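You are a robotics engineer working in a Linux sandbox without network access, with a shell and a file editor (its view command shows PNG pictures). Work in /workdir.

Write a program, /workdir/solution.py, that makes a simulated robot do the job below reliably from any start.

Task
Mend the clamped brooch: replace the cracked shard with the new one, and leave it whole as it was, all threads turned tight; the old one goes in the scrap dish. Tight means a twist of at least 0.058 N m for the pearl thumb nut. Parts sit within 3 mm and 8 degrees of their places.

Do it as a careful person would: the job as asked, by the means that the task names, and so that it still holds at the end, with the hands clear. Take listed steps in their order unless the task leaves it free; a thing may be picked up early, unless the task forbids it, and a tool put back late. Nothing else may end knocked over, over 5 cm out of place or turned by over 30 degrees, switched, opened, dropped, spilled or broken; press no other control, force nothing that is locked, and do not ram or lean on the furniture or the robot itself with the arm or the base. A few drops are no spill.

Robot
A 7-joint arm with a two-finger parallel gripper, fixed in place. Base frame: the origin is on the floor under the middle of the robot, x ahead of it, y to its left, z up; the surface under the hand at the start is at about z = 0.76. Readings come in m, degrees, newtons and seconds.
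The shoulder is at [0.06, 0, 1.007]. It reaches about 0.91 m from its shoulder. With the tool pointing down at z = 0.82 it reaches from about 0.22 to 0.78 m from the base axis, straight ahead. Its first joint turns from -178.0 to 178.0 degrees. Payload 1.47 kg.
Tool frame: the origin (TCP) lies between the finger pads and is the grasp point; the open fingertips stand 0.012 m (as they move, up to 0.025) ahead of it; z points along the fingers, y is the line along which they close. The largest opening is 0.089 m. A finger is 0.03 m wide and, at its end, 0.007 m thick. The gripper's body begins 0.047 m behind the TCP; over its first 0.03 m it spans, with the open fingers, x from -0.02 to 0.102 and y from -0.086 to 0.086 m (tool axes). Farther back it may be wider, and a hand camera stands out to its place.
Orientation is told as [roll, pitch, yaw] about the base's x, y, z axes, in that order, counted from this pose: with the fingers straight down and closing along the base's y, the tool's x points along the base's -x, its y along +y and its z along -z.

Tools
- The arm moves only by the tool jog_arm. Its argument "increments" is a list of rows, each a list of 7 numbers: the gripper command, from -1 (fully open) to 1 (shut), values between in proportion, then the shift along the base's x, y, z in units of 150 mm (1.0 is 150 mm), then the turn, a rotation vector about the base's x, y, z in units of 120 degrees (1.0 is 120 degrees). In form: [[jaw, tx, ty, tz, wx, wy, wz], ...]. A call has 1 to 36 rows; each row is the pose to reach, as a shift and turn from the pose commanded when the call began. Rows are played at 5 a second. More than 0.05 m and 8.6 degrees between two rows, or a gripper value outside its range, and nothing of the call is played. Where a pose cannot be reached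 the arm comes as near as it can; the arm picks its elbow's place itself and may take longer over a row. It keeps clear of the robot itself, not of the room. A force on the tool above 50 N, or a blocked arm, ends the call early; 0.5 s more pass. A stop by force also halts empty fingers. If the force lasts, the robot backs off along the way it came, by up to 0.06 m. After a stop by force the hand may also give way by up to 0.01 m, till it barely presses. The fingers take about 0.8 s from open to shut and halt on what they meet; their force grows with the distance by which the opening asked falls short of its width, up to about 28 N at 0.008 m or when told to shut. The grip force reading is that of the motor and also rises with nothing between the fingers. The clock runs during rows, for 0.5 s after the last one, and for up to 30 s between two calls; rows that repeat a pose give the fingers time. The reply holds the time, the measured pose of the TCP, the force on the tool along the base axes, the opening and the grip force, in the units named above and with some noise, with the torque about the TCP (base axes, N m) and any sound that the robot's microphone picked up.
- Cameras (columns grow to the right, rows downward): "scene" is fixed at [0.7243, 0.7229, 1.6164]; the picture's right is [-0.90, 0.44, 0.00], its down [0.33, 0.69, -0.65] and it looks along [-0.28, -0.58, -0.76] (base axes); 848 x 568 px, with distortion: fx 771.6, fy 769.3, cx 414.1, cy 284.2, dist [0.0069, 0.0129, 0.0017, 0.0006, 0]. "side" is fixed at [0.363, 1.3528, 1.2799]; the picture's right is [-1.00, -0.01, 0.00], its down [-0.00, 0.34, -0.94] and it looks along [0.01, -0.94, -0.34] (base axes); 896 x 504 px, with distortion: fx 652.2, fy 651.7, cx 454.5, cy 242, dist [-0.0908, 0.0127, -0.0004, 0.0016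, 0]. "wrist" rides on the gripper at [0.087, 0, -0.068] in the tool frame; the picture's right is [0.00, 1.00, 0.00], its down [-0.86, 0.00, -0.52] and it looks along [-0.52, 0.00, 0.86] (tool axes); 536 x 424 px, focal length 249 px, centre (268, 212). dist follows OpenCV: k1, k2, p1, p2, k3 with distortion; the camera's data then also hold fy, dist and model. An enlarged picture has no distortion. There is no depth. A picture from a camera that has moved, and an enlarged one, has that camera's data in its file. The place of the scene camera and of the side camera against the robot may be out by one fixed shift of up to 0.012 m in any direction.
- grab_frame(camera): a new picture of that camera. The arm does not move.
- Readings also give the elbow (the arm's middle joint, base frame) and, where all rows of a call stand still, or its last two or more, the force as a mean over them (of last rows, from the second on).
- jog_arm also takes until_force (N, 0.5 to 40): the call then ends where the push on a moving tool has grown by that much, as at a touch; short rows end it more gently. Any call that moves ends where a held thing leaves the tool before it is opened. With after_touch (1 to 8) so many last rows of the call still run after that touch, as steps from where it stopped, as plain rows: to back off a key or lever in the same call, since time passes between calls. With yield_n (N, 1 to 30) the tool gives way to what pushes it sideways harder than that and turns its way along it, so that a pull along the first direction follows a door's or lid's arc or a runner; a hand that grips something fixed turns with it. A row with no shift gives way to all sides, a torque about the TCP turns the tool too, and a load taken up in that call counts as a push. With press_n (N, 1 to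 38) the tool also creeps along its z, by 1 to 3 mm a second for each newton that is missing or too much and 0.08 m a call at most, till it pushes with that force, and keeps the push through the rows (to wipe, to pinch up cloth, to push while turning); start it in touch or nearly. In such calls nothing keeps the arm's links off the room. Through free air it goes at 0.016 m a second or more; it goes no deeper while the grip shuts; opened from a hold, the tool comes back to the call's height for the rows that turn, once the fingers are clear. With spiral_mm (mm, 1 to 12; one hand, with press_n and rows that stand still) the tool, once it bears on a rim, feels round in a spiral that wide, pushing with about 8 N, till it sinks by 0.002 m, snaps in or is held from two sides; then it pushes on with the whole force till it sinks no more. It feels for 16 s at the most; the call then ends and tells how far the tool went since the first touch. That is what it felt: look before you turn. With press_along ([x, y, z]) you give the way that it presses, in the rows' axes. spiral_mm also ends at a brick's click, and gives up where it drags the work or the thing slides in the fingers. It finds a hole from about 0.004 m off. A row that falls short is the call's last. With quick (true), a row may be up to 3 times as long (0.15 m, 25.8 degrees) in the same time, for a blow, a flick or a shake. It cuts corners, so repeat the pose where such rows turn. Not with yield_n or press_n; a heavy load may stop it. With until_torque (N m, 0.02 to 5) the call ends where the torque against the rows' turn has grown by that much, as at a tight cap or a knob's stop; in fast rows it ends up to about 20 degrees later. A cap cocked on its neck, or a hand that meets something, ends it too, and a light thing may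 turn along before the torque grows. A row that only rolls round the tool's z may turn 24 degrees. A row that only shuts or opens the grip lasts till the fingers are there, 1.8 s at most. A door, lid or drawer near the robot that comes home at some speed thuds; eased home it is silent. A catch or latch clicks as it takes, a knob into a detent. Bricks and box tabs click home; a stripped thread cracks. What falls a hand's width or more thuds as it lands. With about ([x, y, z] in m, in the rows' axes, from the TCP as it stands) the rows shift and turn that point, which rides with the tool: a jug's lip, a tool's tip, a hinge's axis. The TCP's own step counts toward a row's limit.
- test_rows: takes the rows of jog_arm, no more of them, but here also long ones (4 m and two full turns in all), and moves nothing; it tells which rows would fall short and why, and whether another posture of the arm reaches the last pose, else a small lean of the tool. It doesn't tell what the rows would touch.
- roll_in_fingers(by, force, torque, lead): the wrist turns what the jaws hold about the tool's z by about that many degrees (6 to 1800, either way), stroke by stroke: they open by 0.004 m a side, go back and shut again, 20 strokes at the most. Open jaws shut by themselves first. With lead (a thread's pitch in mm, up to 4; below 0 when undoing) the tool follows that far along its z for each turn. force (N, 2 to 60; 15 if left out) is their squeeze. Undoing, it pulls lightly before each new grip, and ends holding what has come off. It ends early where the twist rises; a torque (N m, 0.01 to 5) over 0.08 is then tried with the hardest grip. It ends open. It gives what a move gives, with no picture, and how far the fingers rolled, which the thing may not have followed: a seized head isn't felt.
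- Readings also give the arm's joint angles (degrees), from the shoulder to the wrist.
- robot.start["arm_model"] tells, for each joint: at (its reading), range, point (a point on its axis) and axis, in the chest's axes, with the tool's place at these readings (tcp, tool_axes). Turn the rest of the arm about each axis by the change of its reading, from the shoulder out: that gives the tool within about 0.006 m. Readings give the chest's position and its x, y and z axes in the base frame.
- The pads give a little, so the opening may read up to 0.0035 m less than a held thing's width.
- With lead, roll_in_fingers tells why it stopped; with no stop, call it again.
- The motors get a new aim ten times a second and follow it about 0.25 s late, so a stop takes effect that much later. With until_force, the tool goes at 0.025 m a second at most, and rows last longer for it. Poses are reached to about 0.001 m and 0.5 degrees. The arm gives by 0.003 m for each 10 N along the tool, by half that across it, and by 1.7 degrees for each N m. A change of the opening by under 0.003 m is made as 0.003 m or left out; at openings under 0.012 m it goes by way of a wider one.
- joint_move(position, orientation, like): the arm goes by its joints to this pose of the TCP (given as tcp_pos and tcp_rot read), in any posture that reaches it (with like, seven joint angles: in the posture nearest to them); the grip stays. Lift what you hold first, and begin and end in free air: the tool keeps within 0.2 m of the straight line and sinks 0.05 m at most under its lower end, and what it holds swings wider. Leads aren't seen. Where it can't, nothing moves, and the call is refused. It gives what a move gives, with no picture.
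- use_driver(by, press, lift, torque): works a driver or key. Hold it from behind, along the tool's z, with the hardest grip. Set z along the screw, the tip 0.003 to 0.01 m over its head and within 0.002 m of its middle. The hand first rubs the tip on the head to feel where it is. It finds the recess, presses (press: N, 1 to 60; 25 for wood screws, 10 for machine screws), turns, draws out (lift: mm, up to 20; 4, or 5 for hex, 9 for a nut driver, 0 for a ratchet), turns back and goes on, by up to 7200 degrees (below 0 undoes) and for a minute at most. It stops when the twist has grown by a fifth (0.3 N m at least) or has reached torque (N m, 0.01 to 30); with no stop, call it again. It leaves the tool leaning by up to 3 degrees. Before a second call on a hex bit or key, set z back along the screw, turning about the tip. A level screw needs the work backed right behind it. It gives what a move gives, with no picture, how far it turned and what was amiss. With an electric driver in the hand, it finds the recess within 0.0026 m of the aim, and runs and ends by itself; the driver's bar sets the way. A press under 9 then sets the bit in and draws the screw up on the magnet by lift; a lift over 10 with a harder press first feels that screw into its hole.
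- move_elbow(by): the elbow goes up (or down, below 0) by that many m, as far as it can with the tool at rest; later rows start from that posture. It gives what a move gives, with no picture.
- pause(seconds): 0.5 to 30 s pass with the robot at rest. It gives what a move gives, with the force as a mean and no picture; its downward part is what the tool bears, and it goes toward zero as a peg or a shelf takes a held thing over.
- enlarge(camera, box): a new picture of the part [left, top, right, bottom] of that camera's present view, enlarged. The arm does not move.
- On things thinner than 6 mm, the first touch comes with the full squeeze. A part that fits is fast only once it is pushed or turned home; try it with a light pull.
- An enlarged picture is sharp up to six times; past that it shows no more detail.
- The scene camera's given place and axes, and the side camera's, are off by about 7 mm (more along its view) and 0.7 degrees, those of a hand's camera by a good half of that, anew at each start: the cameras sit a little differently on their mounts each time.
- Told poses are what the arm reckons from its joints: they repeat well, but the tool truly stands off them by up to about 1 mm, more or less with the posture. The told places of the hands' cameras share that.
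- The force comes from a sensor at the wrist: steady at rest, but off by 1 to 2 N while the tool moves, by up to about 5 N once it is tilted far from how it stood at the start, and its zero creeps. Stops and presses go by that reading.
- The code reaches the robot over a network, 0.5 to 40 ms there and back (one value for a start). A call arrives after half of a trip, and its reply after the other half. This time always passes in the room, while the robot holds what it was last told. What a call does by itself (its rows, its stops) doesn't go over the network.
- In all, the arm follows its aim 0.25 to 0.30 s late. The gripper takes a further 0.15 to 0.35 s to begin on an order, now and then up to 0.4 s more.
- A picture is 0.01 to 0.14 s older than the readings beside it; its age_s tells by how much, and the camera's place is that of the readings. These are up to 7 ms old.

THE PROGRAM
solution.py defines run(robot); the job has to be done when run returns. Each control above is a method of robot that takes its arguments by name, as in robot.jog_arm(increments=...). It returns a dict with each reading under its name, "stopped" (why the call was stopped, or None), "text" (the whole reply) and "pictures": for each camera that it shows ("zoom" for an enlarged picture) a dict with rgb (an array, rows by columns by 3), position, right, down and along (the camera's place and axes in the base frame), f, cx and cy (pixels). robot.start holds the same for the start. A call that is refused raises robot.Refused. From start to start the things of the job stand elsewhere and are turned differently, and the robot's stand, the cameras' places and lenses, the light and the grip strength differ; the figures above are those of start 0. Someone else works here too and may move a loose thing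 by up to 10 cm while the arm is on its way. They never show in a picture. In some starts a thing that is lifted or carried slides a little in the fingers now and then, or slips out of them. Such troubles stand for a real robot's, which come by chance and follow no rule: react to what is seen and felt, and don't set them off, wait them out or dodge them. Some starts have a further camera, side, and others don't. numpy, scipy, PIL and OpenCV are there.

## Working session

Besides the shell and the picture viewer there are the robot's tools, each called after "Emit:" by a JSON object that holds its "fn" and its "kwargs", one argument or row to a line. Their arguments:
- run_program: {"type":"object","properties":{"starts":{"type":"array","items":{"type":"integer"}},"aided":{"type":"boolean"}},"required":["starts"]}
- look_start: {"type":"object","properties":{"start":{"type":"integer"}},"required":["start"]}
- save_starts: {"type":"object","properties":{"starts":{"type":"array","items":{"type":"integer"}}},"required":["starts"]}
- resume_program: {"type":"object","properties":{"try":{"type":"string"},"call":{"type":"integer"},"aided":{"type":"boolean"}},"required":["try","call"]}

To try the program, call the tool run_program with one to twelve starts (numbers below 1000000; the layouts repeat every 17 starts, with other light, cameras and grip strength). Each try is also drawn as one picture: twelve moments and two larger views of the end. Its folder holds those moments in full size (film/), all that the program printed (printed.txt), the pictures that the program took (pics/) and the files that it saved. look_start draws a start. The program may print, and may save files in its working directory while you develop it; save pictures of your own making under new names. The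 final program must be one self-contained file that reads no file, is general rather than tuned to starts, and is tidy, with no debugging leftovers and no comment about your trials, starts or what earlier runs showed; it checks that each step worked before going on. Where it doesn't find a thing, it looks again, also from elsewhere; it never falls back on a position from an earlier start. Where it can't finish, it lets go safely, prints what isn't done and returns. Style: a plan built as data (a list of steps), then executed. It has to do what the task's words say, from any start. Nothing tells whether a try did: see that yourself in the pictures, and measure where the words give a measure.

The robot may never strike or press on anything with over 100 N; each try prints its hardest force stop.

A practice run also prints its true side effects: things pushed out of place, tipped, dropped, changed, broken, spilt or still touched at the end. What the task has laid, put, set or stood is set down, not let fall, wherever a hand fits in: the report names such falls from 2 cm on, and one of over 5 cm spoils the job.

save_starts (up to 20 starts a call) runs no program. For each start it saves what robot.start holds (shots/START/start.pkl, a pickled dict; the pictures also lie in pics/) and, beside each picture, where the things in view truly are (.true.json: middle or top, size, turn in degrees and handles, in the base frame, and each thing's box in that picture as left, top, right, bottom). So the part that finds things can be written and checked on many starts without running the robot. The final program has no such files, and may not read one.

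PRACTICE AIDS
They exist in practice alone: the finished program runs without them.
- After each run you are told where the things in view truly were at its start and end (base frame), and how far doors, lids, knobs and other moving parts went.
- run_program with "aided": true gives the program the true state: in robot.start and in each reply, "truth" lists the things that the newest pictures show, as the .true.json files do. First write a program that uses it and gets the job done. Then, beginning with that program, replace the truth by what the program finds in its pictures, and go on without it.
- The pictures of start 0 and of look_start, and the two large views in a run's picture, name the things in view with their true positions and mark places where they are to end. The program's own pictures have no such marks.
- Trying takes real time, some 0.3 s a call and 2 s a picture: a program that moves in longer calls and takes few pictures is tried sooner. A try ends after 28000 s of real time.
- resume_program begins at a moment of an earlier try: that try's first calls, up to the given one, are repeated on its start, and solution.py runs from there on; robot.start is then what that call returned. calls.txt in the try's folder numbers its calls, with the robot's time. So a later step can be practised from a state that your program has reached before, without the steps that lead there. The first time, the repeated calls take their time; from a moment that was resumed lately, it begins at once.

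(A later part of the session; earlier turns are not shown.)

```bash
cd /workdir && cat src/e_job.py src/f_plan.py
```

```text
# ---------------------------------------------------------------- the things

TABLE_HEIGHT = 0.76
STUD_TIPS = 50 * MM
TRAVEL_HEIGHT = 98 * MM
SHARD_REST = 10.7 * MM
DISH_FLOOR = 4 * MM
FINGER_ROOM, HAND_ROOM = 40 * MM, 90 * MM
ROLLING_HEIGHT, SCOOPING_LEAN = 0.22, 65
SURE, LIKELY = 0.6, 0.45
SEARCH_PATTERN = [(0, 0), (0, 0.16), (0, -0.16),
                  (-0.14, 0.08), (-0.14, -0.08), (0.14, 0.08), (0.14, -0.08)]

SWING = 40
STROKE_RISE = 0.7 * MM * 2 * SWING / 360
THREAD_LENGTH = 4.3 * MM
TIGHTENING_TORQUE, PROOF_TORQUE = 0.11, 0.08


def grasp(x, tips, gap, lean=0):
    """The tool's pose on a part, from where the fingertips (their lower corner if leaning) are."""
    corner = pose(-15 * MM if lean else 0, 0, finger_reach(gap * MM))
    return pose(x * MM, 0, tips * MM) @ FINGERS_DOWN @ pose(pitch=lean) @ inv(corner)


def pinches(xs, z, width, turns=(0,)):
    """Spots at which the fingers can close across a part, each with the part's width there."""
    return [(pose(x * MM, 0, z * MM, turn), width * MM) for x in xs for turn in turns]


def pinching(spot, width, lean):
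    """The tool's pose with a spot held near the corner of the pads."""
    return spot @ FINGERS_DOWN @ pose(pitch=lean) @ pose(9 * MM, 0, 4 * MM - finger_reach(width))


@dataclass
class Side:
    """How a part lies with one side up, and where it can be pinched, in a frame on the table."""
    pinches: list
    lying: np.ndarray = field(default_factory=pose)


@dataclass
class Underside(Side):
    """A side from which a part has to be turned over.

    It is taken by `width` with the fingertips at `scoop`, and put down with the rolled hand at
    `lean`, which keeps the camera off the table.
    """
    scoop: float = 0
    width: float = 0
    lean: float = 0


@dataclass(eq=False)
class Thing:
    """A loose thing: where it was last, and a spot kept for it.

    `settled` tells that it lay level there and has not been touched since.
    """
    name: str
    shape: Shape
    place: np.ndarray = None
    parking: np.ndarray = None
    settled: bool = True


@dataclass(eq=False)
class Part(Thing):
    """A part of the brooch.

    `seat` is its pose on the studs, `grasp` the tool's pose for taking it, and `hold` its pose in
    the tool's frame while it is held. A nut's `rise` is how far it is screwed up from its seat.
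    """
    seat: np.ndarray = None
    grasp: np.ndarray = None
    width: float = 0.0
    opening: float = 0.0
    face: Side = None
    back: Underside = None
    mounted: bool = True
    hold: np.ndarray = None
    rise: float = 0.0


def brooch_parts():
    """The parts, with their seats in the brooch's frame."""
    all_round = (0, 45, -45, 90)
    nuts = [Part(name, NUT, seat=pose(20 * side * MM, 0, 43 * MM), grasp=grasp(8 * side, 2.8, 15),
                 width=14.7 * MM, opening=21.5 * MM, face=Side(pinches([0], 5.5, 15, all_round)))
            for name, side in (("outer nut", 1), ("inner nut", -1))]
    spray = Part("leaf spray", SPRAY, seat=pose(z=40 * MM), grasp=grasp(0, 3.5, 15),
                 width=12 * MM, opening=20 * MM, face=Side(pinches([0], 7.5, 12, all_round)),
                 back=Underside(pinches([0], 10, 57), pose(z=12 * MM, yaw=90, roll=-150),
                                scoop=5, width=57, lean=30))
    spoon = Part("spoon", SPOON, seat=pose(z=37 * MM), grasp=grasp(-57, -3, 8, lean=14),
                 width=7 * MM, opening=18 * MM,
                 face=Side(pinches(range(-55, 26, 20), 4, 15), pose(z=2 * MM, pitch=2.1)),
                 back=Underside(pinches(range(-80, 1, 20), 4.5, 15),
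                                pose(-55 * MM, 0, 6 * MM, pitch=180), scoop=-98, width=18, lean=70))
    rim = pinches(range(-20, 21, 10), 3.3, 44) + pinches([0], 3.3, 78, [90])
    shards = [Part(name, SHARD, seat=pose(z=30 * MM), grasp=grasp(0, 1, 44),
                   width=44 * MM, opening=58 * MM, face=Side(rim), mounted=mounted,
                   back=Underside(rim, pose(z=6.6 * MM, roll=180), scoop=-18, width=42, lean=46))
              for name, mounted in (("cracked shard", True), ("new shard", False))]
    return [*nuts, spray, spoon, *shards]


def viewpoint(place, height, back=0.0):
    """A tool pose for looking down on a place, drawn into the arm's reach if need be."""
    tool = pose(*place[:3, 3], yaw_of(place)) @ pose(-back, 0, height) @ FINGERS_DOWN
    stretch = tool[:2, 3] - SHOULDER
    tool[:2, 3] = SHOULDER + stretch * np.clip(
        norm(stretch), 0.24, 0.71 - 0.3 * (tool[2, 3] - 0.82)) / norm(stretch)
    return tool


# ---------------------------------------------------------------- the job

class Job:
    """What is known of the bench, and the steps that can be done on it."""

    def __init__(self, robot):
        self.arm = Arm(robot)
        self.start = robot.start
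        self.parts = brooch_parts()
        self.dish = Thing("scrap dish", DISH)
        self.things = {thing.name: thing for thing in [*self.parts, self.dish]}
        self.table = TABLE_HEIGHT
        self.brooch = self.survey = self.room = None
        self.held, self.grip = None, 0.0

    def rise_to(self, height):
        self.arm.rise(max(0, self.table + height - self.arm.aim[2, 3]), stride=0.015)

    def travel(self, target, tolerance, height=TRAVEL_HEIGHT):
        """Go to a pose, if need be by way of the usual posture. Returns whether it is reached."""
        arm = self.arm
        arm.travel(target, self.table + height)
        if norm(step_between(arm.tool, target)) > tolerance:
            self.rise_to(0.2)
            arm.swing_to(viewpoint(self.brooch, 0.22))
            arm.travel(target, self.table + height)
        return norm(step_between(arm.tool, target)) <= tolerance

    def reach(self, target, **options):
        if not self.travel(target, 3, **options):
            raise Setback("the arm cannot get there")

    def go_to_look(self, place, height, back=0.0):
        self.travel(viewpoint(place, height, back), 20)
        if not self.held:
            self.arm.set_gap(WIDE_OPEN)

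    def go_over(self, shape, place):
        self.go_to_look(place, 0.11, shape.ends[1] - 4 * MM)

    def look_at(self, shape, place, margin):
        """A picture of a shape's surroundings, leaving out another thing that the fingers hold."""
        view = self.arm.look(apply(place, shape.middle), np.ptp(shape.ends) / 2 + margin + 10 * MM)
        if self.held and self.held.shape is not shape:
            view.hide(apply(self.arm.tool @ self.held.hold, 1.05 * self.held.shape.edges[:, :3]))
        return view

    def sight(self, shape, place, radius=4 * MM, turn=3, freedom=FLAT):
        """The pose of a shape near a place as seen from where the arm is, or None."""
        view = self.look_at(shape, place, radius)
        score, place = find(view, shape, place, radius, turn, freedom)[0]
        return place if score > shape.sure else None

    def is_at(self, shape, place, tolerance):
        seen = self.sight(shape, place)
        return seen is not None and norm(step_between(place, seen)) < tolerance

    def others(self, thing):
        return [other for other in self.things.values()
                if other is not thing and other.place is not None]

    # ---- finding things

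    def brooch_guesses(self):
        """Where the brooch may be: by the first pictures, then by looking around."""
        def guesses(views):
            bench, found = pose(0.3, 0, self.table), []
            starts = turned(bench, range(0, 360, 6))
            for view in views:
                found += Search([view], BROOCH, bench[:3, 3], 0.6, 3 * MM).best(starts, 2)
            return [place for _, place in best_first(found) if 0.25 < norm(place[:2, 3]) < 0.8]

        pictures = self.start["pictures"]
        yield from guesses([View(pictures["scene"]),
                            View(pictures["wrist"], self.start["tcp_pos"], self.start["width"])])
        for bearing in (0, 45, -45):
            place = pose(yaw=bearing) @ pose(0.6, 0, self.table)
            self.arm.swing_to(viewpoint(place, 0.35))
            yield from guesses([self.arm.look(place[:3, 3], 1)])

    def find_brooch(self):
        for guess in self.brooch_guesses():
            try:
                self.arm.swing_to(viewpoint(guess, 0.22))
            except self.arm.robot.Refused:
                continue
            place = self.sight(BROOCH, guess, 0.045, 14, FLAT_AT_ANY_HEIGHT)
            if place is not None:
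                self.brooch = raised(place, self.table - place[2, 3])
                return
        raise Setback("the brooch is nowhere to be seen")

    def survey_table(self):
        """Map the bare table and feel its height."""
        self.survey = []
        for along in (0.08, -0.04, -0.2):
            self.go_to_look(self.brooch @ pose(along), 0.22)
            self.survey.append(self.arm.look(apply(self.brooch, [along, 0, 0]), 0.22))
        xs, ys = (self.brooch[i, 3] + np.arange(-0.55, 0.55, 2 * MM) for i in (0, 1))
        self.room = xs, ys, clearances(self.survey, xs, ys, self.table)
        spot = self.free_spot(self.things["outer nut"])
        self.arm.set_gap(0)
        self.reach(spot @ pose(z=finger_reach(0) + 15 * MM) @ FINGERS_DOWN)
        if not self.arm.lower(30 * MM):
            raise Setback("the table is not where it seemed to be")
        self.table = self.brooch[2, 3] = self.arm.tool[2, 3] - finger_reach(0)

    def measure_brooch(self):
        """Look at the brooch from several sides, which also shows how the camera is mounted."""
        views = []
        for yaw, ahead, height in ((0, 0.02, 0.16), (-70, -0.03, 0.12), (0, -0.06, 0.12),
                                   (70, -0.03, 0.12), (0, 0, 0.1)):
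            self.go_to_look(self.brooch @ pose(-0.015, yaw=yaw), height, -ahead)
            views.append(self.arm.look(apply(self.brooch, [-0.02, 0, 0.03]), 0.08))
        brooch, mount_error, score = calibrate(views, self.brooch)
        if score < BROOCH.sure:
            raise Setback("the views of the brooch do not agree")
        self.brooch, self.arm.mount_error = brooch, mount_error
        for part in self.parts:
            part.seat = brooch @ part.seat
            if part.mounted:
                part.place = part.seat

    def spot(self, thing):
        """Find a thing for the first time, starting from the survey's pictures."""
        around, fits = raised(self.brooch, SHARD_REST if thing.shape is SHARD else 0), []
        for view in self.survey:
            view.correct(self.arm.mount_error)
            fits += find(view, thing.shape, around, 0.25, 180)
        thing.place = best_first(fits)[0][1]
        self.locate(thing)

    def locate(self, thing):
        """See exactly where a loose thing is, searching for it if it is not where it was left."""
        if thing.settled:
            thing.place = self.handiest(thing.shape, thing.place)
            self.go_over(thing.shape, thing.place)
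            place = self.sight(thing.shape, thing.place, 15 * MM, 10)
            if place is not None:
                thing.place = place
                return
        place = self.search(thing)
        thing.settled = tilt_of(place) < 4
        thing.place = self.handiest(thing.shape, place) if thing.settled else place

    def search(self, thing):
        """The pose of a thing that has been moved or has fallen, sought ever farther off."""
        last, seen = pose(*thing.place[:2, 3], self.table, yaw_of(self.brooch)), []
        for offset in SEARCH_PATTERN:
            for score, guess in self.look_round(thing, last @ pose(*offset), 0.17, 0.1):
                if score < LIKELY or any(apart(guess, place) < 12 * MM for place in seen):
                    continue
                seen.append(guess)
                for closer, place in self.look_round(thing, guess, 0.13, 15 * MM)[:1]:
                    confirmed = apart(guess, place) < 3 * MM and score + closer > 2 * SURE
                    if closer > SURE or confirmed:
                        return place
        raise Setback(f"the {thing.name} is nowhere to be seen")

    def look_round(self, thing, place, height, radius):
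        """Scored poses of a thing near a place, from three sides, that are not other things."""
        centre, views = pose(*place[:2, 3], self.table, yaw_of(self.brooch)), []
        for side in turned(centre, (-55, 0, 55)):
            self.go_to_look(side, height)
            views.append(self.look_at(thing.shape, raised(side, 15 * MM), radius + 20 * MM))
            for other in self.others(thing):
                if other.shape is thing.shape:
                    views[-1].hide(apply(other.place, other.shape.blocks[0]))
        fits = find_anyhow(views, thing.shape, centre[:3, 3], radius)
        return [(score, fit) for score, fit in fits
                if self.headroom(thing, apply(fit, [thing.shape.middle])) > -9 * MM]

    def handiest(self, shape, place):
        """Of the poses in which a shape looks the same, the one turned most like the brooch."""
        turn = wrapped(yaw_of(self.brooch) - yaw_of(place))
        if shape.symmetry:
            turn = shape.symmetry * round(turn / shape.symmetry)
        return place @ pose(yaw=turn)

    def free_spot(self, part, elbow_room=FINGER_ROOM):
        """A level pose on bare table near the brooch, with room around the part for the fingers."""
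        xs, ys, room = self.room
        grid = np.stack(np.meshgrid(xs, ys), -1)
        taken = [(BROOCH, self.brooch)] + [
            (other.shape, place) for other in self.others(part)
            for place in (other.place, other.parking) if place is not None]
        for shape, place in taken:
            for x, y in shape.spine(place):
                room = np.minimum(room, np.hypot(xs - x, ys[:, None] - y) - shape.half_width)
        spots = grid[::4, ::4].reshape(-1, 2)
        heading = pose(yaw=yaw_of(self.brooch))
        cells = (spots[:, None] + part.shape.spine(heading) - grid[0, 0]) / (xs[1] - xs[0])
        margin = sample(np.float32(room), cells).min(1) - part.shape.half_width
        stretch = norm(spots + (heading @ part.grasp)[:2, 3], axis=1)
        merit = (np.minimum(margin, elbow_room) - 0.03 * norm(spots - self.brooch[:2, 3], axis=1)
                 - np.maximum(abs(stretch - 0.5) - 0.17, 0))
        return pose(*spots[merit.argmax()], self.table) @ heading

    # ---- taking and carrying

    def headroom(self, thing, points):
        """How far some points keep above the table, the clamp and all things but one."""
        return min(points[:, 2].min() - self.table, BROOCH.headroom(self.brooch, points),
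                   *(other.shape.headroom(other.place, points) for other in self.others(thing)))

    def finger_room(self, part, tool, gap):
        return self.headroom(part, apply(tool, np.vstack(hand_blocks(gap))))

    def close_on(self, part, place):
        """Lower the open fingers round a part, shut them, and feel that it is between them."""
        arm, target = self.arm, place @ part.grasp
        part.settled, self.grip = False, part.width
        arm.set_gap(part.opening)
        self.reach(raised(target, 24 * MM))
        if arm.lower(24 * MM, 2.5):
            if arm.height_over(target) > 2 * MM:
                raise Setback(f"the fingers met something above the {part.name}")
            arm.rise(1 * MM)
        if not part.mounted and not self.is_at(part.shape, place, 4):
            raise Setback(f"the {part.name} has been moved")
        arm.set_gap(0)
        part.mounted &= arm.width > part.width / 2
        self.check_grip(part)

    def check_grip(self, part):
        if abs(self.arm.width - self.grip) > 2 * MM:
            raise Setback(f"the {part.name} is not squarely between the fingers")

    def best_pinch(self, part, side):
        """The roomiest way to pinch a part as it lies, with the hand as upright as can be.

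        Returns the tool's pose, the opening, and the tool's pose for laying it down that side up.
        """
        ways = []
        for (spot, width), flip in product(side.pinches, range(0, 360, part.shape.symmetry or 180)):
            there = part.place @ pose(yaw=flip) @ inv(side.lying) @ spot
            lean = math.degrees(math.atan2(-there[2, 0], there[2, 2]))
            tool, opening = pinching(there, width, lean), min(width + 12 * MM, WIDE_OPEN)
            room = self.finger_room(part, tool @ pose(z=-4 * MM), opening)
            off_centre = abs(spot[0, 3] - part.shape.middle[0])
            turn = abs(wrapped(yaw_of(tool) - yaw_of(self.brooch)))
            merit = (min(room / MM, 5) - tilt_of(tool @ FINGERS_DOWN) / 6
                     - max(lean / 40, -lean / 12) - off_centre / (20 * MM) - turn / 200)
            ways.append((merit, (tool, opening, pinching(spot, width, np.clip(lean, -20, 60)))))
        return best_first(ways)[0][1]

    def pinch(self, part, start, target, opening):
        """Feel the way from one pose to another, take the part there, and lift it."""
        arm, part.settled = self.arm, False
        arm.set_gap(opening)
        self.reach(start)
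        if arm.move(target, 1.2 * MM, until_force=2):
            if arm.height_over(target) > 6 * MM:
                raise Setback(f"the fingers met something above the {part.name}")
            arm.rise(1 * MM)
        arm.set_gap(0)
        if arm.width < 4 * MM:
            raise Setback(f"the fingers missed the {part.name}")
        self.held, self.grip, part.hold = part, arm.width, inv(arm.tool) @ part.place
        arm.rise(24 * MM, stride=3 * MM)

    def move_out(self, part, side):
        """Lay a part that is askew or hemmed in on open table. Returns the spot."""
        target, opening, laying = self.best_pinch(part, side)
        self.pinch(part, target @ pose(z=-30 * MM), target, opening)
        part.hold = inv(laying) @ side.lying
        spot = self.free_spot(part, HAND_ROOM)
        self.reach(raised(spot @ laying, 0.06), height=TRAVEL_HEIGHT + part.shape.radius / 2)
        self.set_down(part, spot @ side.lying)
        return spot

    def turn_over(self, part):
        """Scoop up a part that lies face down, roll the hand over, and let the part tip upright."""
        arm, back = self.arm, part.back
        target = self.move_out(part, back) @ grasp(back.scoop, -1, back.width + 12, SCOOPING_LEAN)
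        self.pinch(part, raised(target, 30 * MM), target, (back.width + 12) * MM)
        outline = np.vstack([apply(part.hold, part.shape.edges[:, :3]), *hand_blocks(self.grip)])
        self.rise_to(ROLLING_HEIGHT)
        arm.move(arm.aim @ pose(pitch=back.lean - SCOOPING_LEAN))
        try:
            arm.roll_over()
            arm.rise(self.table + 20 * MM - apply(arm.aim, outline)[:, 2].min())
            arm.lower(40 * MM)
            self.let_go(14 * MM)
        finally:
            self.rise_to(ROLLING_HEIGHT)
            arm.roll_over()

    def note_hold(self, part, place):
        """See a gripped part that still rests at a known height."""
        seen = self.sight(part.shape, place)
        if seen is None:
            raise Setback(f"the {part.name} is not to be seen between the fingers")
        part.place, part.hold = seen, inv(self.arm.tool) @ seen

    def make_handy(self, part):
        """Find a loose part, and bring it to lie level, face up, with room for the fingers."""
        for _ in range(4):
            self.locate(part)
            room = self.finger_room(part, part.place @ part.grasp, part.opening)
            if part.settled and room > -2 * MM:
                return
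            if part.back and tilt_of(part.place) > 90:
                self.turn_over(part)
            else:
                self.move_out(part, part.face)
        raise Setback(f"the {part.name} still lies askew")

    def fetch(self, part):
        """Make sure that the part is in the fingers and clear of what it lay on."""
        if self.held is part:
            return
        if not part.mounted:
            self.make_handy(part)
        if part.shape is NUT and apart(part.place, part.seat) < 3 * MM:
            self.unscrew(part)
        else:
            self.close_on(part, part.place)
            self.note_hold(part, part.place)
            if part.mounted:
                part.seat = part.place
        self.held, part.mounted = part, False
        self.arm.rise(24 * MM, stride=3 * MM)
        self.check_grip(part)

    def set_down(self, part, place, slack=7 * MM):
        """Lower the held part until it is borne, then let go of it."""
        self.reach(raised(place @ inv(part.hold), 18 * MM))
        self.check_grip(part)
        if not self.arm.lower(28 * MM):
            raise Setback(f"nothing bears the {part.name}")
        part.place, part.settled = place, True
        self.let_go(slack)

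    def let_go(self, slack=7 * MM):
        self.arm.set_gap(min(self.grip + slack, WIDE_OPEN))
        self.held = None
        self.arm.rise(30 * MM, stride=10 * MM)

    def lower_onto_studs(self, part, place):
        """Lower the held part over the studs to a pose, feeling for the holes if it catches."""
        arm = self.arm
        hover = self.table + STUD_TIPS + 4 * MM - place[2, 3]
        target = place @ inv(part.hold)
        self.reach(raised(target, hover))
        self.check_grip(part)
        if not self.is_at(part.shape, arm.tool @ part.hold, 1):
            self.set_aside(part)
            raise Setback(f"the {part.name} slid in the fingers")
        touched = arm.lower(hover + 4 * MM, 3)
        if touched and arm.height_over(target) > 1.5 * MM:
            arm.play([(arm.aim, 0)] * 2, press_n=8, spiral_mm=3, press_along=[0, 0, -1])
        if not touched or abs(arm.height_over(target) + 0.8 * MM) > 2.3 * MM:
            arm.rise(hover - arm.height_over(target), stride=3 * MM)
            self.set_aside(part)
            raise Setback(f"the {part.name} did not go down over the studs")

    # ---- the nuts

    def on_stud(self, nut, angle):
        return nut.seat @ pose(z=max(nut.rise, 0), yaw=angle)

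    def sweep(self, nut, way, gap, rows=4):
        """Rows that swing the fingers about the nut's axis; anticlockwise for way 1."""
        return [(self.on_stud(nut, way * angle) @ inv(nut.hold), gap)
                for angle in np.linspace(-SWING, SWING, rows + 1)]

    def spin(self, nut, way, strokes):
        """Turn the gripped nut on by some strokes, each with a new grip."""
        rows = []
        for _ in range(strokes):
            rows += self.sweep(nut, -way, nut.opening) + self.sweep(nut, way, 0)
            nut.rise += way * STROKE_RISE
        self.arm.play(rows, quick=True)
        self.check_grip(nut)

    def comes_free(self):
        """Pull lightly at the gripped nut, and stop pulling if the thread holds it."""
        arm = self.arm
        aim, before = arm.aim, arm.tool
        arm.play([(raised(aim, arm.height_over(aim) + 3 * MM), 0)] * 2)
        if arm.height_over(before) > 1.5 * MM:
            return True
        arm.move(aim)
        return False

    def unscrew(self, nut):
        if not nut.mounted:
            nut.mounted, nut.rise = True, nut.place[2, 3] - nut.seat[2, 3]
        self.close_on(nut, self.on_stud(nut, SWING))
        self.note_hold(nut, self.on_stud(nut, SWING))
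        nut.seat[:2, 3] = nut.place[:2, 3]
        while not self.comes_free():
            if nut.rise > 2 * THREAD_LENGTH:
                raise Setback(f"the {nut.name} does not come off")
            self.spin(nut, 1, 3 if nut.rise + 5 * STROKE_RISE < THREAD_LENGTH else 1)

    def start_thread(self, nut):
        self.fetch(nut)
        nut.rise = THREAD_LENGTH
        self.lower_onto_studs(nut, self.on_stud(nut, SWING))
        self.arm.play(self.sweep(nut, -1, 0, rows=10))
        self.held, nut.mounted, nut.place = None, True, nut.seat
        self.spin(nut, -1, 2)
        if self.comes_free():
            self.held, nut.mounted = nut, False
            self.arm.rise(15 * MM, stride=3 * MM)
            self.set_aside(nut)
            raise Setback(f"the thread of the {nut.name} did not catch")

    def twist(self, nut, torque):
        """One slow stroke up to a torque. Returns the degrees until it was reached, else None."""
        arm = self.arm
        arm.set_gap(nut.opening)
        rows = self.sweep(nut, -1, 0, rows=16)
        arm.move(rows[0][0])
        arm.set_gap(0)
        self.check_grip(nut)
        start = arm.tool
        stopped = arm.play(rows[1:], until_torque=torque)
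        angle = abs(step_between(start, arm.tool)[5])
        nut.rise -= STROKE_RISE * angle / (2 * SWING)
        return angle if stopped else None

    # ---- the steps of the plan

    def keep_room(self, *parts):
        for part in parts:
            part.parking = self.free_spot(part)

    def set_aside(self, part):
        self.fetch(part)
        self.set_down(part, self.free_spot(part) @ part.face.lying)

    def lies_in_dish(self, part):
        self.locate(part)
        view = self.look_at(part.shape, part.place, 15 * MM)
        return colour_match(view, DISH_AROUND_SHARD, part.place) > 0.75

    def scrap(self, part):
        if not part.mounted and not self.held and self.lies_in_dish(part):
            return
        self.fetch(part)
        self.locate(self.dish)
        floor = raised(self.dish.place, DISH_FLOOR)
        self.reach(raised(floor @ inv(part.hold), 30 * MM))
        view = self.look_at(DISH, self.dish.place, 20 * MM)
        _, place = find(view, DISH, self.dish.place, 30 * MM, 6)[0]
        if apart(place, floor) > 6 * MM or colour_match(view, DISH.colours, place) < 0.7:
            raise Setback("the scrap dish has been moved")
        self.set_down(part, floor, slack=5 * MM)
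        if not self.lies_in_dish(part):
            raise Setback(f"the {part.name} is not in the scrap dish")

    def mount(self, part):
        self.fetch(part)
        self.lower_onto_studs(part, part.seat)
        part.place = part.seat
        self.let_go()
        self.go_over(part.shape, part.seat)
        if not self.is_at(part.shape, part.seat, 2.5):
            raise Setback(f"the {part.name} does not sit in its place")
        part.mounted = True

    def screw_on(self, nut):
        if nut.mounted:
            self.close_on(nut, self.on_stud(nut, -SWING))
        else:
            self.start_thread(nut)
        while nut.rise > 4 * STROKE_RISE:
            self.spin(nut, -1, min(3, int(nut.rise / STROKE_RISE) - 3))
        for _ in range(10):
            if self.twist(nut, TIGHTENING_TORQUE) is not None:
                break
        self.let_go()

    def prove_tight(self, nut):
        """The nut has to stand on its seat and to withstand more than the twist asked for."""
        self.close_on(nut, self.on_stud(nut, SWING))
        if not self.is_at(NUT, nut.seat, 1.5):
            raise Setback(f"the {nut.name} is not down on its seat")
        for _ in range(4):
            angle = self.twist(nut, PROOF_TORQUE)
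            if angle is not None and angle < 6:
                self.let_go()
                return
            self.twist(nut, TIGHTENING_TORQUE)
        raise Setback(f"the {nut.name} does not get tight")

    def inspect(self):
        self.go_to_look(self.brooch, 0.17)
        if not self.is_at(BROOCH, self.brooch, 3):
            raise Setback("the brooch does not look whole")

    # ---- after a setback, and at the end

    def recover(self):
        """Keep a part that is still well held. Else lower what is gripped, let go and get clear."""
        arm, part = self.arm, self.held
        arm.rest()
        usual_hold = part and norm(step_between(part.grasp, inv(part.hold))) < 10
        if usual_hold and arm.width > max(self.grip / 2, 4 * MM):
            self.grip = arm.width
            return
        if arm.gap == 0 and arm.width > 1 * MM:
            arm.lower(arm.aim[2, 3] - self.table)
        if part:
            part.place = arm.tool @ part.hold
        self.held = None
        arm.set_gap(min(max(arm.gap, arm.width + 6 * MM), WIDE_OPEN))
        self.rise_to(TRAVEL_HEIGHT)

    def withdraw(self):
        """Put down whatever is held and lift the hand clear."""
        self.recover()
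        if self.held:
            self.set_aside(self.held)
        self.rise_to(0.16)


# ---------------------------------------------------------------- the plan

PLAN = [
    (Job.find_brooch,),
    (Job.survey_table,),
    (Job.measure_brooch,),
    (Job.spot, "new shard"),
    (Job.spot, "scrap dish"),
    (Job.keep_room, "spoon", "leaf spray"),
    (Job.set_aside, "outer nut"),
    (Job.set_aside, "inner nut"),
    (Job.set_aside, "leaf spray"),
    (Job.set_aside, "spoon"),
    (Job.scrap, "cracked shard"),
    (Job.mount, "new shard"),
    (Job.mount, "spoon"),
    (Job.mount, "leaf spray"),
    (Job.screw_on, "inner nut"),
    (Job.screw_on, "outer nut"),
    (Job.prove_tight, "inner nut"),
    (Job.prove_tight, "outer nut"),
    (Job.inspect,),
]
WITHDRAWAL = (Job.withdraw,)
ATTEMPTS = 5


def describe(step):
    return " ".join([step[0].__name__.replace("_", " "), *step[1:]])


def carry_out(job, step):
    """Do one step, trying again after each setback. Returns whether it is done."""
    action, *names = step
    for attempt in range(ATTEMPTS):
        try:
            if attempt:
                job.recover()
            action(job, *(job.things[name] for name in names))
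            return True
        except (Setback, job.arm.robot.Refused) as setback:
            print(f"{describe(step)}: {setback}")
    return False


def run(robot):
    job, steps = Job(robot), list(PLAN)
    try:
        while steps and carry_out(job, steps[0]):
            steps.pop(0)
    finally:
        if not carry_out(job, WITHDRAWAL):
            steps.append(WITHDRAWAL)
        print("Not done: " + ", ".join(map(describe, steps)) if steps else "The brooch is mended.")
```

```bash
cd /workdir && cat src/a_head.py src/b_shapes.py src/d_arm.py
```

```text
"""Mend the clamped brooch: take it apart, scrap the cracked shard, rebuild it with the new one.

Poses are 4x4 matrices in the base frame. The brooch and its parts share one frame: the origin
lies midway between the studs (for a nut, on its axis) on the underside, x runs along the studs
away from the spoon's bowl, and z points up. Shapes are given in millimetres.
"""
import math
from collections import defaultdict
from dataclasses import dataclass, field
from itertools import product, repeat

import cv2
import numpy as np
from numpy.linalg import inv, norm
from scipy.optimize import least_squares
from scipy.spatial.transform import Rotation

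MM = 0.001


# ---------------------------------------------------------------- poses

def pose(x=0.0, y=0.0, z=0.0, yaw=0.0, pitch=0.0, roll=0.0):
    matrix = np.eye(4)
    matrix[:3, :3] = Rotation.from_euler("xyz", [roll, pitch, yaw], degrees=True).as_matrix()
    matrix[:3, 3] = x, y, z
    return matrix


def nudge(step):
    """The pose for three shifts in millimetres and a rotation vector in degrees."""
    matrix = pose(*np.multiply(step[:3], MM))
    matrix[:3, :3] = Rotation.from_rotvec(step[3:], degrees=True).as_matrix()
    return matrix


def step_between(a, b):
    """The inverse of nudge: the step that leads from pose a to pose b, in the axes of a."""
    change = inv(a) @ b
    turn = Rotation.from_matrix(change[:3, :3]).as_rotvec(degrees=True)
    return np.r_[change[:3, 3] / MM, turn]


def raised(matrix, height):
    return pose(z=height) @ matrix


def yaw_of(matrix):
    return math.degrees(math.atan2(matrix[1, 0], matrix[0, 0]))


def bearing_of(matrix):
    return math.degrees(math.atan2(matrix[1, 3], matrix[0, 3]))


def wrapped(angle):
    return (angle + 180) % 360 - 180


def tilt_of(matrix):
    return math.degrees(math.acos(np.clip(matrix[2, 2], -1, 1)))


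def apply(matrix, points):
    return np.asarray(points) @ matrix[:3, :3].T + matrix[:3, 3]


def apart(a, b):
    """The horizontal distance between two poses."""
    return norm(a[:2, 3] - b[:2, 3])


def finger_reach(gap):
    """How far the fingertips stand ahead of the TCP at this opening."""
    return MM * np.interp(gap / MM, [0, 8, 23, 30, 45, 60, 89],
                          [24.5, 25.1, 25.4, 24.9, 23.5, 21.1, 12.3])


# ---------------------------------------------------------------- shapes

def edge(corners, z, closed=True, wall=False):
    """Points along a level outline as rows of place, direction and the way that its wall faces.

    A wall's foot is seen only from the side that it faces; the outline then runs anticlockwise.
    """
    corners = np.array(corners, float)
    if closed:
        corners = np.vstack([corners, corners[:1]])
    sides = np.diff(corners, axis=0)
    ends = np.cumsum(norm(sides, axis=1))
    count = max(3, round(ends[-1] / 1.2))
    lengths = (np.arange(count) + 0.5) * ends[-1] / count
    side = np.searchsorted(ends, lengths)
    along = sides[side] / norm(sides[side], axis=1, keepdims=True)
    points = corners[side + 1] - along * (ends[side] - lengths)[:, None]
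    zero = np.zeros(count)
    facing = np.c_[along[:, 1], -along[:, 0], zero] if wall else np.c_[zero, zero, zero + 1]
    return np.c_[points * MM, zero + z * MM, along, zero, facing]


def oval(x, y, length, width=None):
    angles = np.linspace(0, 2 * np.pi, 48, endpoint=False)
    return np.c_[x + length / 2 * np.cos(angles), y + (width or length) / 2 * np.sin(angles)]


def rounded_box(x, length, width, radius):
    circle = oval(0, 0, 2 * radius)
    return circle + np.sign(circle.round(9)) * [length / 2 - radius, width / 2 - radius] + [x, 0]


def mirrored(profile):
    """The anticlockwise outline of a thing that is alike on both sides of its x axis."""
    return [(x, -y) for x, y in profile] + [(x, y) for x, y in profile[::-1] if y]


def patch(colour, spots, z):
    return colour, np.c_[spots, np.full(len(spots), z)] * MM


def block(left, right, half_width, top, y=0):
    """The corners of a box that stands on a line along x."""
    return MM * np.array(list(product((left, right), (y - half_width, y + half_width), (0, top))))


@dataclass(eq=False)
class Shape:
    """What a thing looks like: edges, colours and domes (centre, radius, lowest visible z).

    `blocks` are boxes that contain it, `tilts` the pitches and rolls in which it may come to rest
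    with each of its `sides` up, and `symmetry` is the turn after which it looks the same, 0 for a
    round thing. It counts as seen where more than the share `sure` of its edges is matched.
    """
    outlines: list
    colours: list
    blocks: list
    colours_below: tuple = ()
    domes: tuple = ()
    tilts: tuple = ((0, 0),)
    sides: tuple = (0,)
    symmetry: int = 360
    sure: float = 0.6

    def __post_init__(self):
        self.edges = np.vstack(self.outlines)
        points = np.vstack([self.edges[:, :3], *dict(self.colours).values()])
        self.radius = norm(points[:, :2], axis=1).max()
        self.ends = self.edges[:, 0].min(), self.edges[:, 0].max()
        self.half_width = abs(self.edges[:, 1]).max()
        self.middle = np.array([np.mean(self.ends), 0, 5 * MM])

    def spine(self, place):
        """Points along the middle of the shape, from end to end, as seen from above."""
        return apply(place, np.c_[np.linspace(*self.ends, 12), np.zeros((12, 2))])[:, :2]

    def headroom(self, place, points):
        """How far the points keep above the shape's blocks."""
        local = apply(inv(place), points)
        heights = []
        for box in self.blocks:
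            within = abs(local - box.mean(0)) < np.ptp(box, axis=0) / 2 + 2 * MM
            heights += list(local[within[:, :2].all(1), 2] - box[:, 2].max())
        return min(heights, default=1)

    def edges_seen_from(self, eye):
        sight = eye - self.edges[:, :3]
        rows = self.edges[(sight * self.edges[:, 6:]).sum(1) > 0.15 * norm(sight, axis=1), :6]
        for centre, radius, lowest in self.domes:
            centre = np.multiply(centre, MM)
            sight = (eye - centre) / norm(eye - centre)
            beside = norm(np.cross(rows[:, :3] - centre, sight), axis=1) > (radius + 0.3) * MM
            rows = rows[beside | ((rows[:, :3] - centre) @ sight > 2 * MM)]
            first = np.cross(sight, [0.6, 0.8, 0])
            angles = np.linspace(0, 2 * np.pi, 36, endpoint=False)[:, None]
            out = (np.cos(angles) * first + np.sin(angles) * np.cross(sight, first)) / norm(first)
            rim = np.c_[centre + radius * MM * out, np.cross(sight, out)]
            rows = np.vstack([rows, rim[rim[:, 2] > lowest * MM]])
        return rows[:, :3], rows[:, 3:]


def moved(rows, x=0, z=0):
    return [edges + MM * np.r_[x, 0, z, np.zeros(6)] for edges in rows]


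def underside(rows):
    """The same outlines on the thing's underside, where they are seen from below."""
    return [edges * [1, 1, 0, 1, 1, 1, 1, 1, -1] for edges in rows]


def holes(diameter, z):
    return [edge(oval(x, 0, diameter), z) for x in (-20, 20)]


SHARD_OUTLINE = [(-38.9, -9.2), (-28.7, -20.0), (-3.3, -21.9), (24.9, -18.9), (37.8, -11.0),
                 (38.6, 9.3), (30.0, 18.8), (6.7, 21.8), (-23.9, 19.8), (-37.8, 10.8)]
SHARD_EDGES = [edge(SHARD_OUTLINE, 6.6), edge(SHARD_OUTLINE, 0.6, wall=True)]
SHARD_GLAZE = [(x, y) for x in (-28, 14, 28) for y in (-12, 12)]
SPOON_EDGES = [
    edge(mirrored([(-56, 3.35), (-42, 3.65), (-20, 6.7), (0, 6.65), (30, 7.6), (45, 9.1), (54, 6.7),
                   (58.3, 0)]), 2.7, closed=False),
    edge(mirrored([(-66, 10), (-73, 14.4), (-81, 16.3), (-88, 16.2), (-97, 14.3), (-105, 10.5),
                   (-110, 6.5), (-113, 0)]), 2.8, closed=False),
    edge(oval(47, 0, 9.9), 2.7)]
SPOON_STONE, SPOON_HANDLE = oval(-86, 0, 7)[::8], [(x, 0) for x in (-50, -35, -8, 8, 32)]
LEAF = np.array([(2.7, 7.6), (3.1, 9.3), (5.7, 12.1), (9.5, 14.4), (19.7, 15.5), (16.6, 9),
                 (15.4, 7.6)])
SPRAY_EDGES = [edge(LEAF * [x, y], 0, closed=False) for x in (-1, 1) for y in (-1, 1)] + [
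    edge(oval(0, 0, 10.2), 10), edge(oval(0, 0, 11.8), 9.5)]
SPRAY_BAR = [edge(rounded_box(0, 56.9, 13.1, 6.55), 2.2)] + holes(4.85, 2.2)
SPRAY_STONE = oval(0, 0, 5)[::8]
NUT_EDGES = [edge(oval(0, 0, 12.5), 10.5), edge(oval(0, 0, 14.9), 10.5)]
DISH_SIDES = np.array([(x, y) for end in (-1, 1) for along in (-0.7, 0, 0.7)
                       for x, y in ((end, along), (along, end))])
DISH_AROUND_SHARD = [patch("grey", np.multiply(SHARD_OUTLINE, 1.12), 6.6)]
PLATE_EDGES = [edge(rounded_box(-27.6, 181.6, 50.1, 2), 12.5)] + [
    edge(oval(x, y, 6.4), 13.4) for x in (-110.7, 54.8) for y in (-16.9, 16.9)]
NUT_FLANKS = [edge(oval(0, 0, 14.9)[12:37], 10.5, closed=False, wall=True),
              np.array([(0, y * MM, z * MM, 0, 0, 1, -1, 0, 0)
                        for y in (-7.45, 7.45) for z in np.linspace(0.8, 9.7, 10)])]
NUT_UNDERSIDE = underside([edge(oval(0, 0, diameter), 0) for diameter in (5, 14.9)])
DISH_BLOCKS = [block(-54, 54, 37, 4), block(-54, -48, 37, 15), block(48, 54, 37, 15),
               block(-54, 54, 3, 15, y=-34), block(-54, 54, 3, 15, y=34)]
CLAMP_BLOCKS = [block(-118, 63, 25, 13), block(-97, -79, 8, 33), block(-24, 24, 13, 30),
                block(-32, 32, 9, 30), block(-22, -18, 2, 50), block(18, 22, 2, 50)]

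SHARD = Shape(SHARD_EDGES + holes(5.45, 6.6) + underside(SHARD_EDGES[:1] + holes(5.45, 0)),
              [patch("teal", SHARD_GLAZE, 6.6)],
              [block(-39, 39, 22, 6.6)], (patch("teal", SHARD_GLAZE, 0),),
              tilts=tuple(product(range(0, 61, 15), range(-60, 61, 20))),
              sides=(0, 180), symmetry=180)
SPOON = Shape(SPOON_EDGES + holes(4.85, 2.7) + underside(SPOON_EDGES[:2] + holes(4.85, 0)),
              [patch("amber", SPOON_STONE, 3), patch("grey", SPOON_HANDLE, 2.7)],
              [block(-66, 58, 9, 3), block(-113, -66, 16, 8)],
              (patch("grey", SPOON_STONE, 0), patch("grey", SPOON_HANDLE, 0)),
              tilts=tuple(product(range(-24, 25, 6), (-35, 0, 35))), sides=(0, 180))
SPRAY = Shape(SPRAY_EDGES + SPRAY_BAR + underside(SPRAY_EDGES[:4] + SPRAY_BAR),
              [patch("blue", SPRAY_STONE, 11.5)],
              [block(-28.5, 28.5, 15.5, 2.2), block(-6, 6, 6, 12.5)],
              (patch("wood", SPRAY_STONE, 0),),
              tilts=tuple(product(range(0, 61, 15), range(-50, 51, 25))),
              sides=(0, 180), symmetry=180)
NUT = Shape(NUT_EDGES + NUT_FLANKS + NUT_UNDERSIDE + [edge(oval(0, 0, 15), 0, wall=True)],
            [patch("grey", oval(0, 0, 6)[::8], 14), patch("wood", oval(0, 0, 14)[::6], 8)],
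            [block(-7.5, 7.5, 7.5, 16)], (patch("wood", oval(0, 0, 9)[::6], 0),),
            domes=(((0, 0, 9.3), 6.74, 11),), tilts=((0, 0), (90, 0), (130, 0), (180, 0)),
            symmetry=0, sure=0.74)
DISH = Shape([edge(rounded_box(0, 108.1, 73.2, 9.6), 14.8), edge(rounded_box(0, 60, 16.3, 0.1), 4)],
             [patch("grey", DISH_SIDES * [48, 30], 14.8),
              patch("wood", DISH_SIDES * [60, 43], 14.8)],
             DISH_BLOCKS, symmetry=180)
BROOCH = Shape(PLATE_EDGES + moved(SHARD_EDGES, z=30) + moved(SPOON_EDGES, z=37)
               + moved(SPRAY_EDGES, z=40) + moved(NUT_EDGES, 20, 43) + moved(NUT_EDGES, -20, 43),
               [patch("teal", [(x, y) for x in (-30, 28) for y in (-12, 12)], 36.6),
                patch("amber", SPOON_STONE, 40)],
               CLAMP_BLOCKS, domes=tuple(((x, 0, 52.3), 6.74, 54) for x in (-20, 20)), sure=0.5)

# ---------------------------------------------------------------- the arm

WIDE_OPEN = 0.089
SHOULDER = np.array([0.06, 0.0])
FINGERS_DOWN = pose(roll=180)


class Setback(Exception):
    """A step went wrong in a way that another attempt may mend."""


class Arm:
    """Moves the tool to absolute poses and takes pictures with the wrist camera."""

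    def __init__(self, robot):
        self.robot, self.reading = robot, robot.start
        self.aim = self.commanded = self.tool
        self.gap = WIDE_OPEN
        self.mount_error = np.zeros(6)
        lens = robot.start["pictures"]["wrist"]
        self.focal, self.picture_size = lens["f"], np.array(lens["rgb"].shape[1::-1])

    @property
    def tool(self):
        roll, pitch, yaw = self.reading["tcp_rot"]
        return pose(*self.reading["tcp_pos"], yaw, pitch, roll) @ pose(pitch=180)

    @property
    def width(self):
        return self.reading["width"]

    def height_over(self, target):
        return self.tool[2, 3] - target[2, 3]

    def play(self, rows, quick=False, **limits):
        """Play rows of pose and gap. Returns whether a limit or the arm's reach cut them short."""
        start = self.commanded
        increments = [np.r_[1 - 2 * gap / WIDE_OPEN, (target - start)[:3, 3] / 0.15,
                            start[:3, :3] @ step_between(start, target)[3:] / 120].tolist()
                      for target, gap in rows]
        self.reading = self.robot.jog_arm(increments=increments, quick=quick, **limits)
        stopped = self.reading["stopped"] or ""
        cut_short = bool(stopped) or "out of reach" in self.reading["text"]
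        self.aim, self.gap = rows[-1]
        if "row's line" in stopped:
            self.aim = raised(self.aim, self.height_over(self.aim))
        elif cut_short:
            self.aim = self.tool
        self.commanded = self.aim
        if stopped and (not limits or "left the tool" in stopped):
            raise Setback(stopped)
        return cut_short

    def move(self, target, stride=0.04, **limits):
        """Go to a pose in a straight line, by at most `stride` a row."""
        start, step = self.aim, step_between(self.aim, target)
        count = max(1, math.ceil(norm(step[:3]) * MM / stride), math.ceil(norm(step[3:]) / 7.5))
        rows = [(start @ nudge(step * i / count), self.gap) for i in range(1, count + 1)]
        return any(self.play(rows[i:i + 36], **limits) for i in range(0, count, 36))

    def rise(self, height, stride=0.04):
        self.move(raised(self.aim, height), stride)

    def lower(self, depth, force=2):
        """Go down gently. Returns whether something was touched."""
        return self.move(raised(self.aim, -depth), 1.2 * MM, until_force=force)

    def travel(self, target, clear_height):
        """Go to a pose in free air, no lower than a height, turning as the wrist allows."""
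        wrist = self.reading["joint angles"][6] + bearing_of(target) - bearing_of(self.aim)
        turn = wrapped(wrist + yaw_of(self.aim) - yaw_of(target)) - wrist
        if abs(turn) > 170:
            self.rise(max(0, clear_height - self.aim[2, 3]))
            self.move(turned(self.aim, [-turn / 2])[0])
        ends = (self.aim, target) if apart(self.aim, target) > 5 * MM else ()
        corners = [raised(end, clear_height - end[2, 3])
                   for end in ends if end[2, 3] < clear_height - MM]
        if any(self.move(corner) for corner in [*corners, target]):
            return
        if norm(step_between(target, self.tool)) > 1.5:
            self.play([(target, self.gap)] * 8)
        miss = step_between(self.commanded, self.tool)
        if norm(miss) > 1.5:
            self.aim = self.commanded = self.tool
            self.move(target)
        else:
            self.commanded = self.commanded @ nudge(0.3 * miss)

    def swing_to(self, target):
        """Go to a pose high in free air by the joints, ending with the elbow up."""
        turn = Rotation.from_matrix((target @ pose(pitch=180))[:3, :3])
        self.reading = self.robot.joint_move(
            position=target[:3, 3].tolist(),
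            orientation=turn.as_euler("xyz", degrees=True).tolist(),
            like=[bearing_of(target), 20, 0, 100, 0, 60, 0])
        self.aim = self.commanded = self.tool if self.reading["stopped"] else target

    def roll_over(self):
        """Roll the hand by half a turn, the way that the wrist has room for."""
        way = -np.sign(self.reading["joint angles"][6]) or 1
        for _ in range(2):
            self.move(self.aim @ pose(yaw=90 * way))

    def set_gap(self, gap):
        if gap != self.gap:
            self.play([(self.aim, gap)])

    def rest(self):
        """Let the arm and the fingers come to a stand."""
        self.reading = self.robot.pause(seconds=1)

    def look(self, point, half_size):
        """A wrist picture, enlarged to show about `half_size` on each side of a point."""
        x, y, z = apply(inv(self.tool @ WRIST_MOUNT), point)
        size = self.picture_size
        half = size * np.clip(half_size * self.focal / z / size[1], 1 / 12, 1 / 2)
        centre = np.clip(size / 2 + np.array([x, y]) / z * self.focal, half, size - half)
        box = [round(side) for side in np.r_[centre - half, centre + half]]
        picture = self.robot.enlarge(camera="wrist", box=box)["pictures"]["zoom"]
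        return View(picture, self.tool[:3, 3], self.width, self.mount_error)
```

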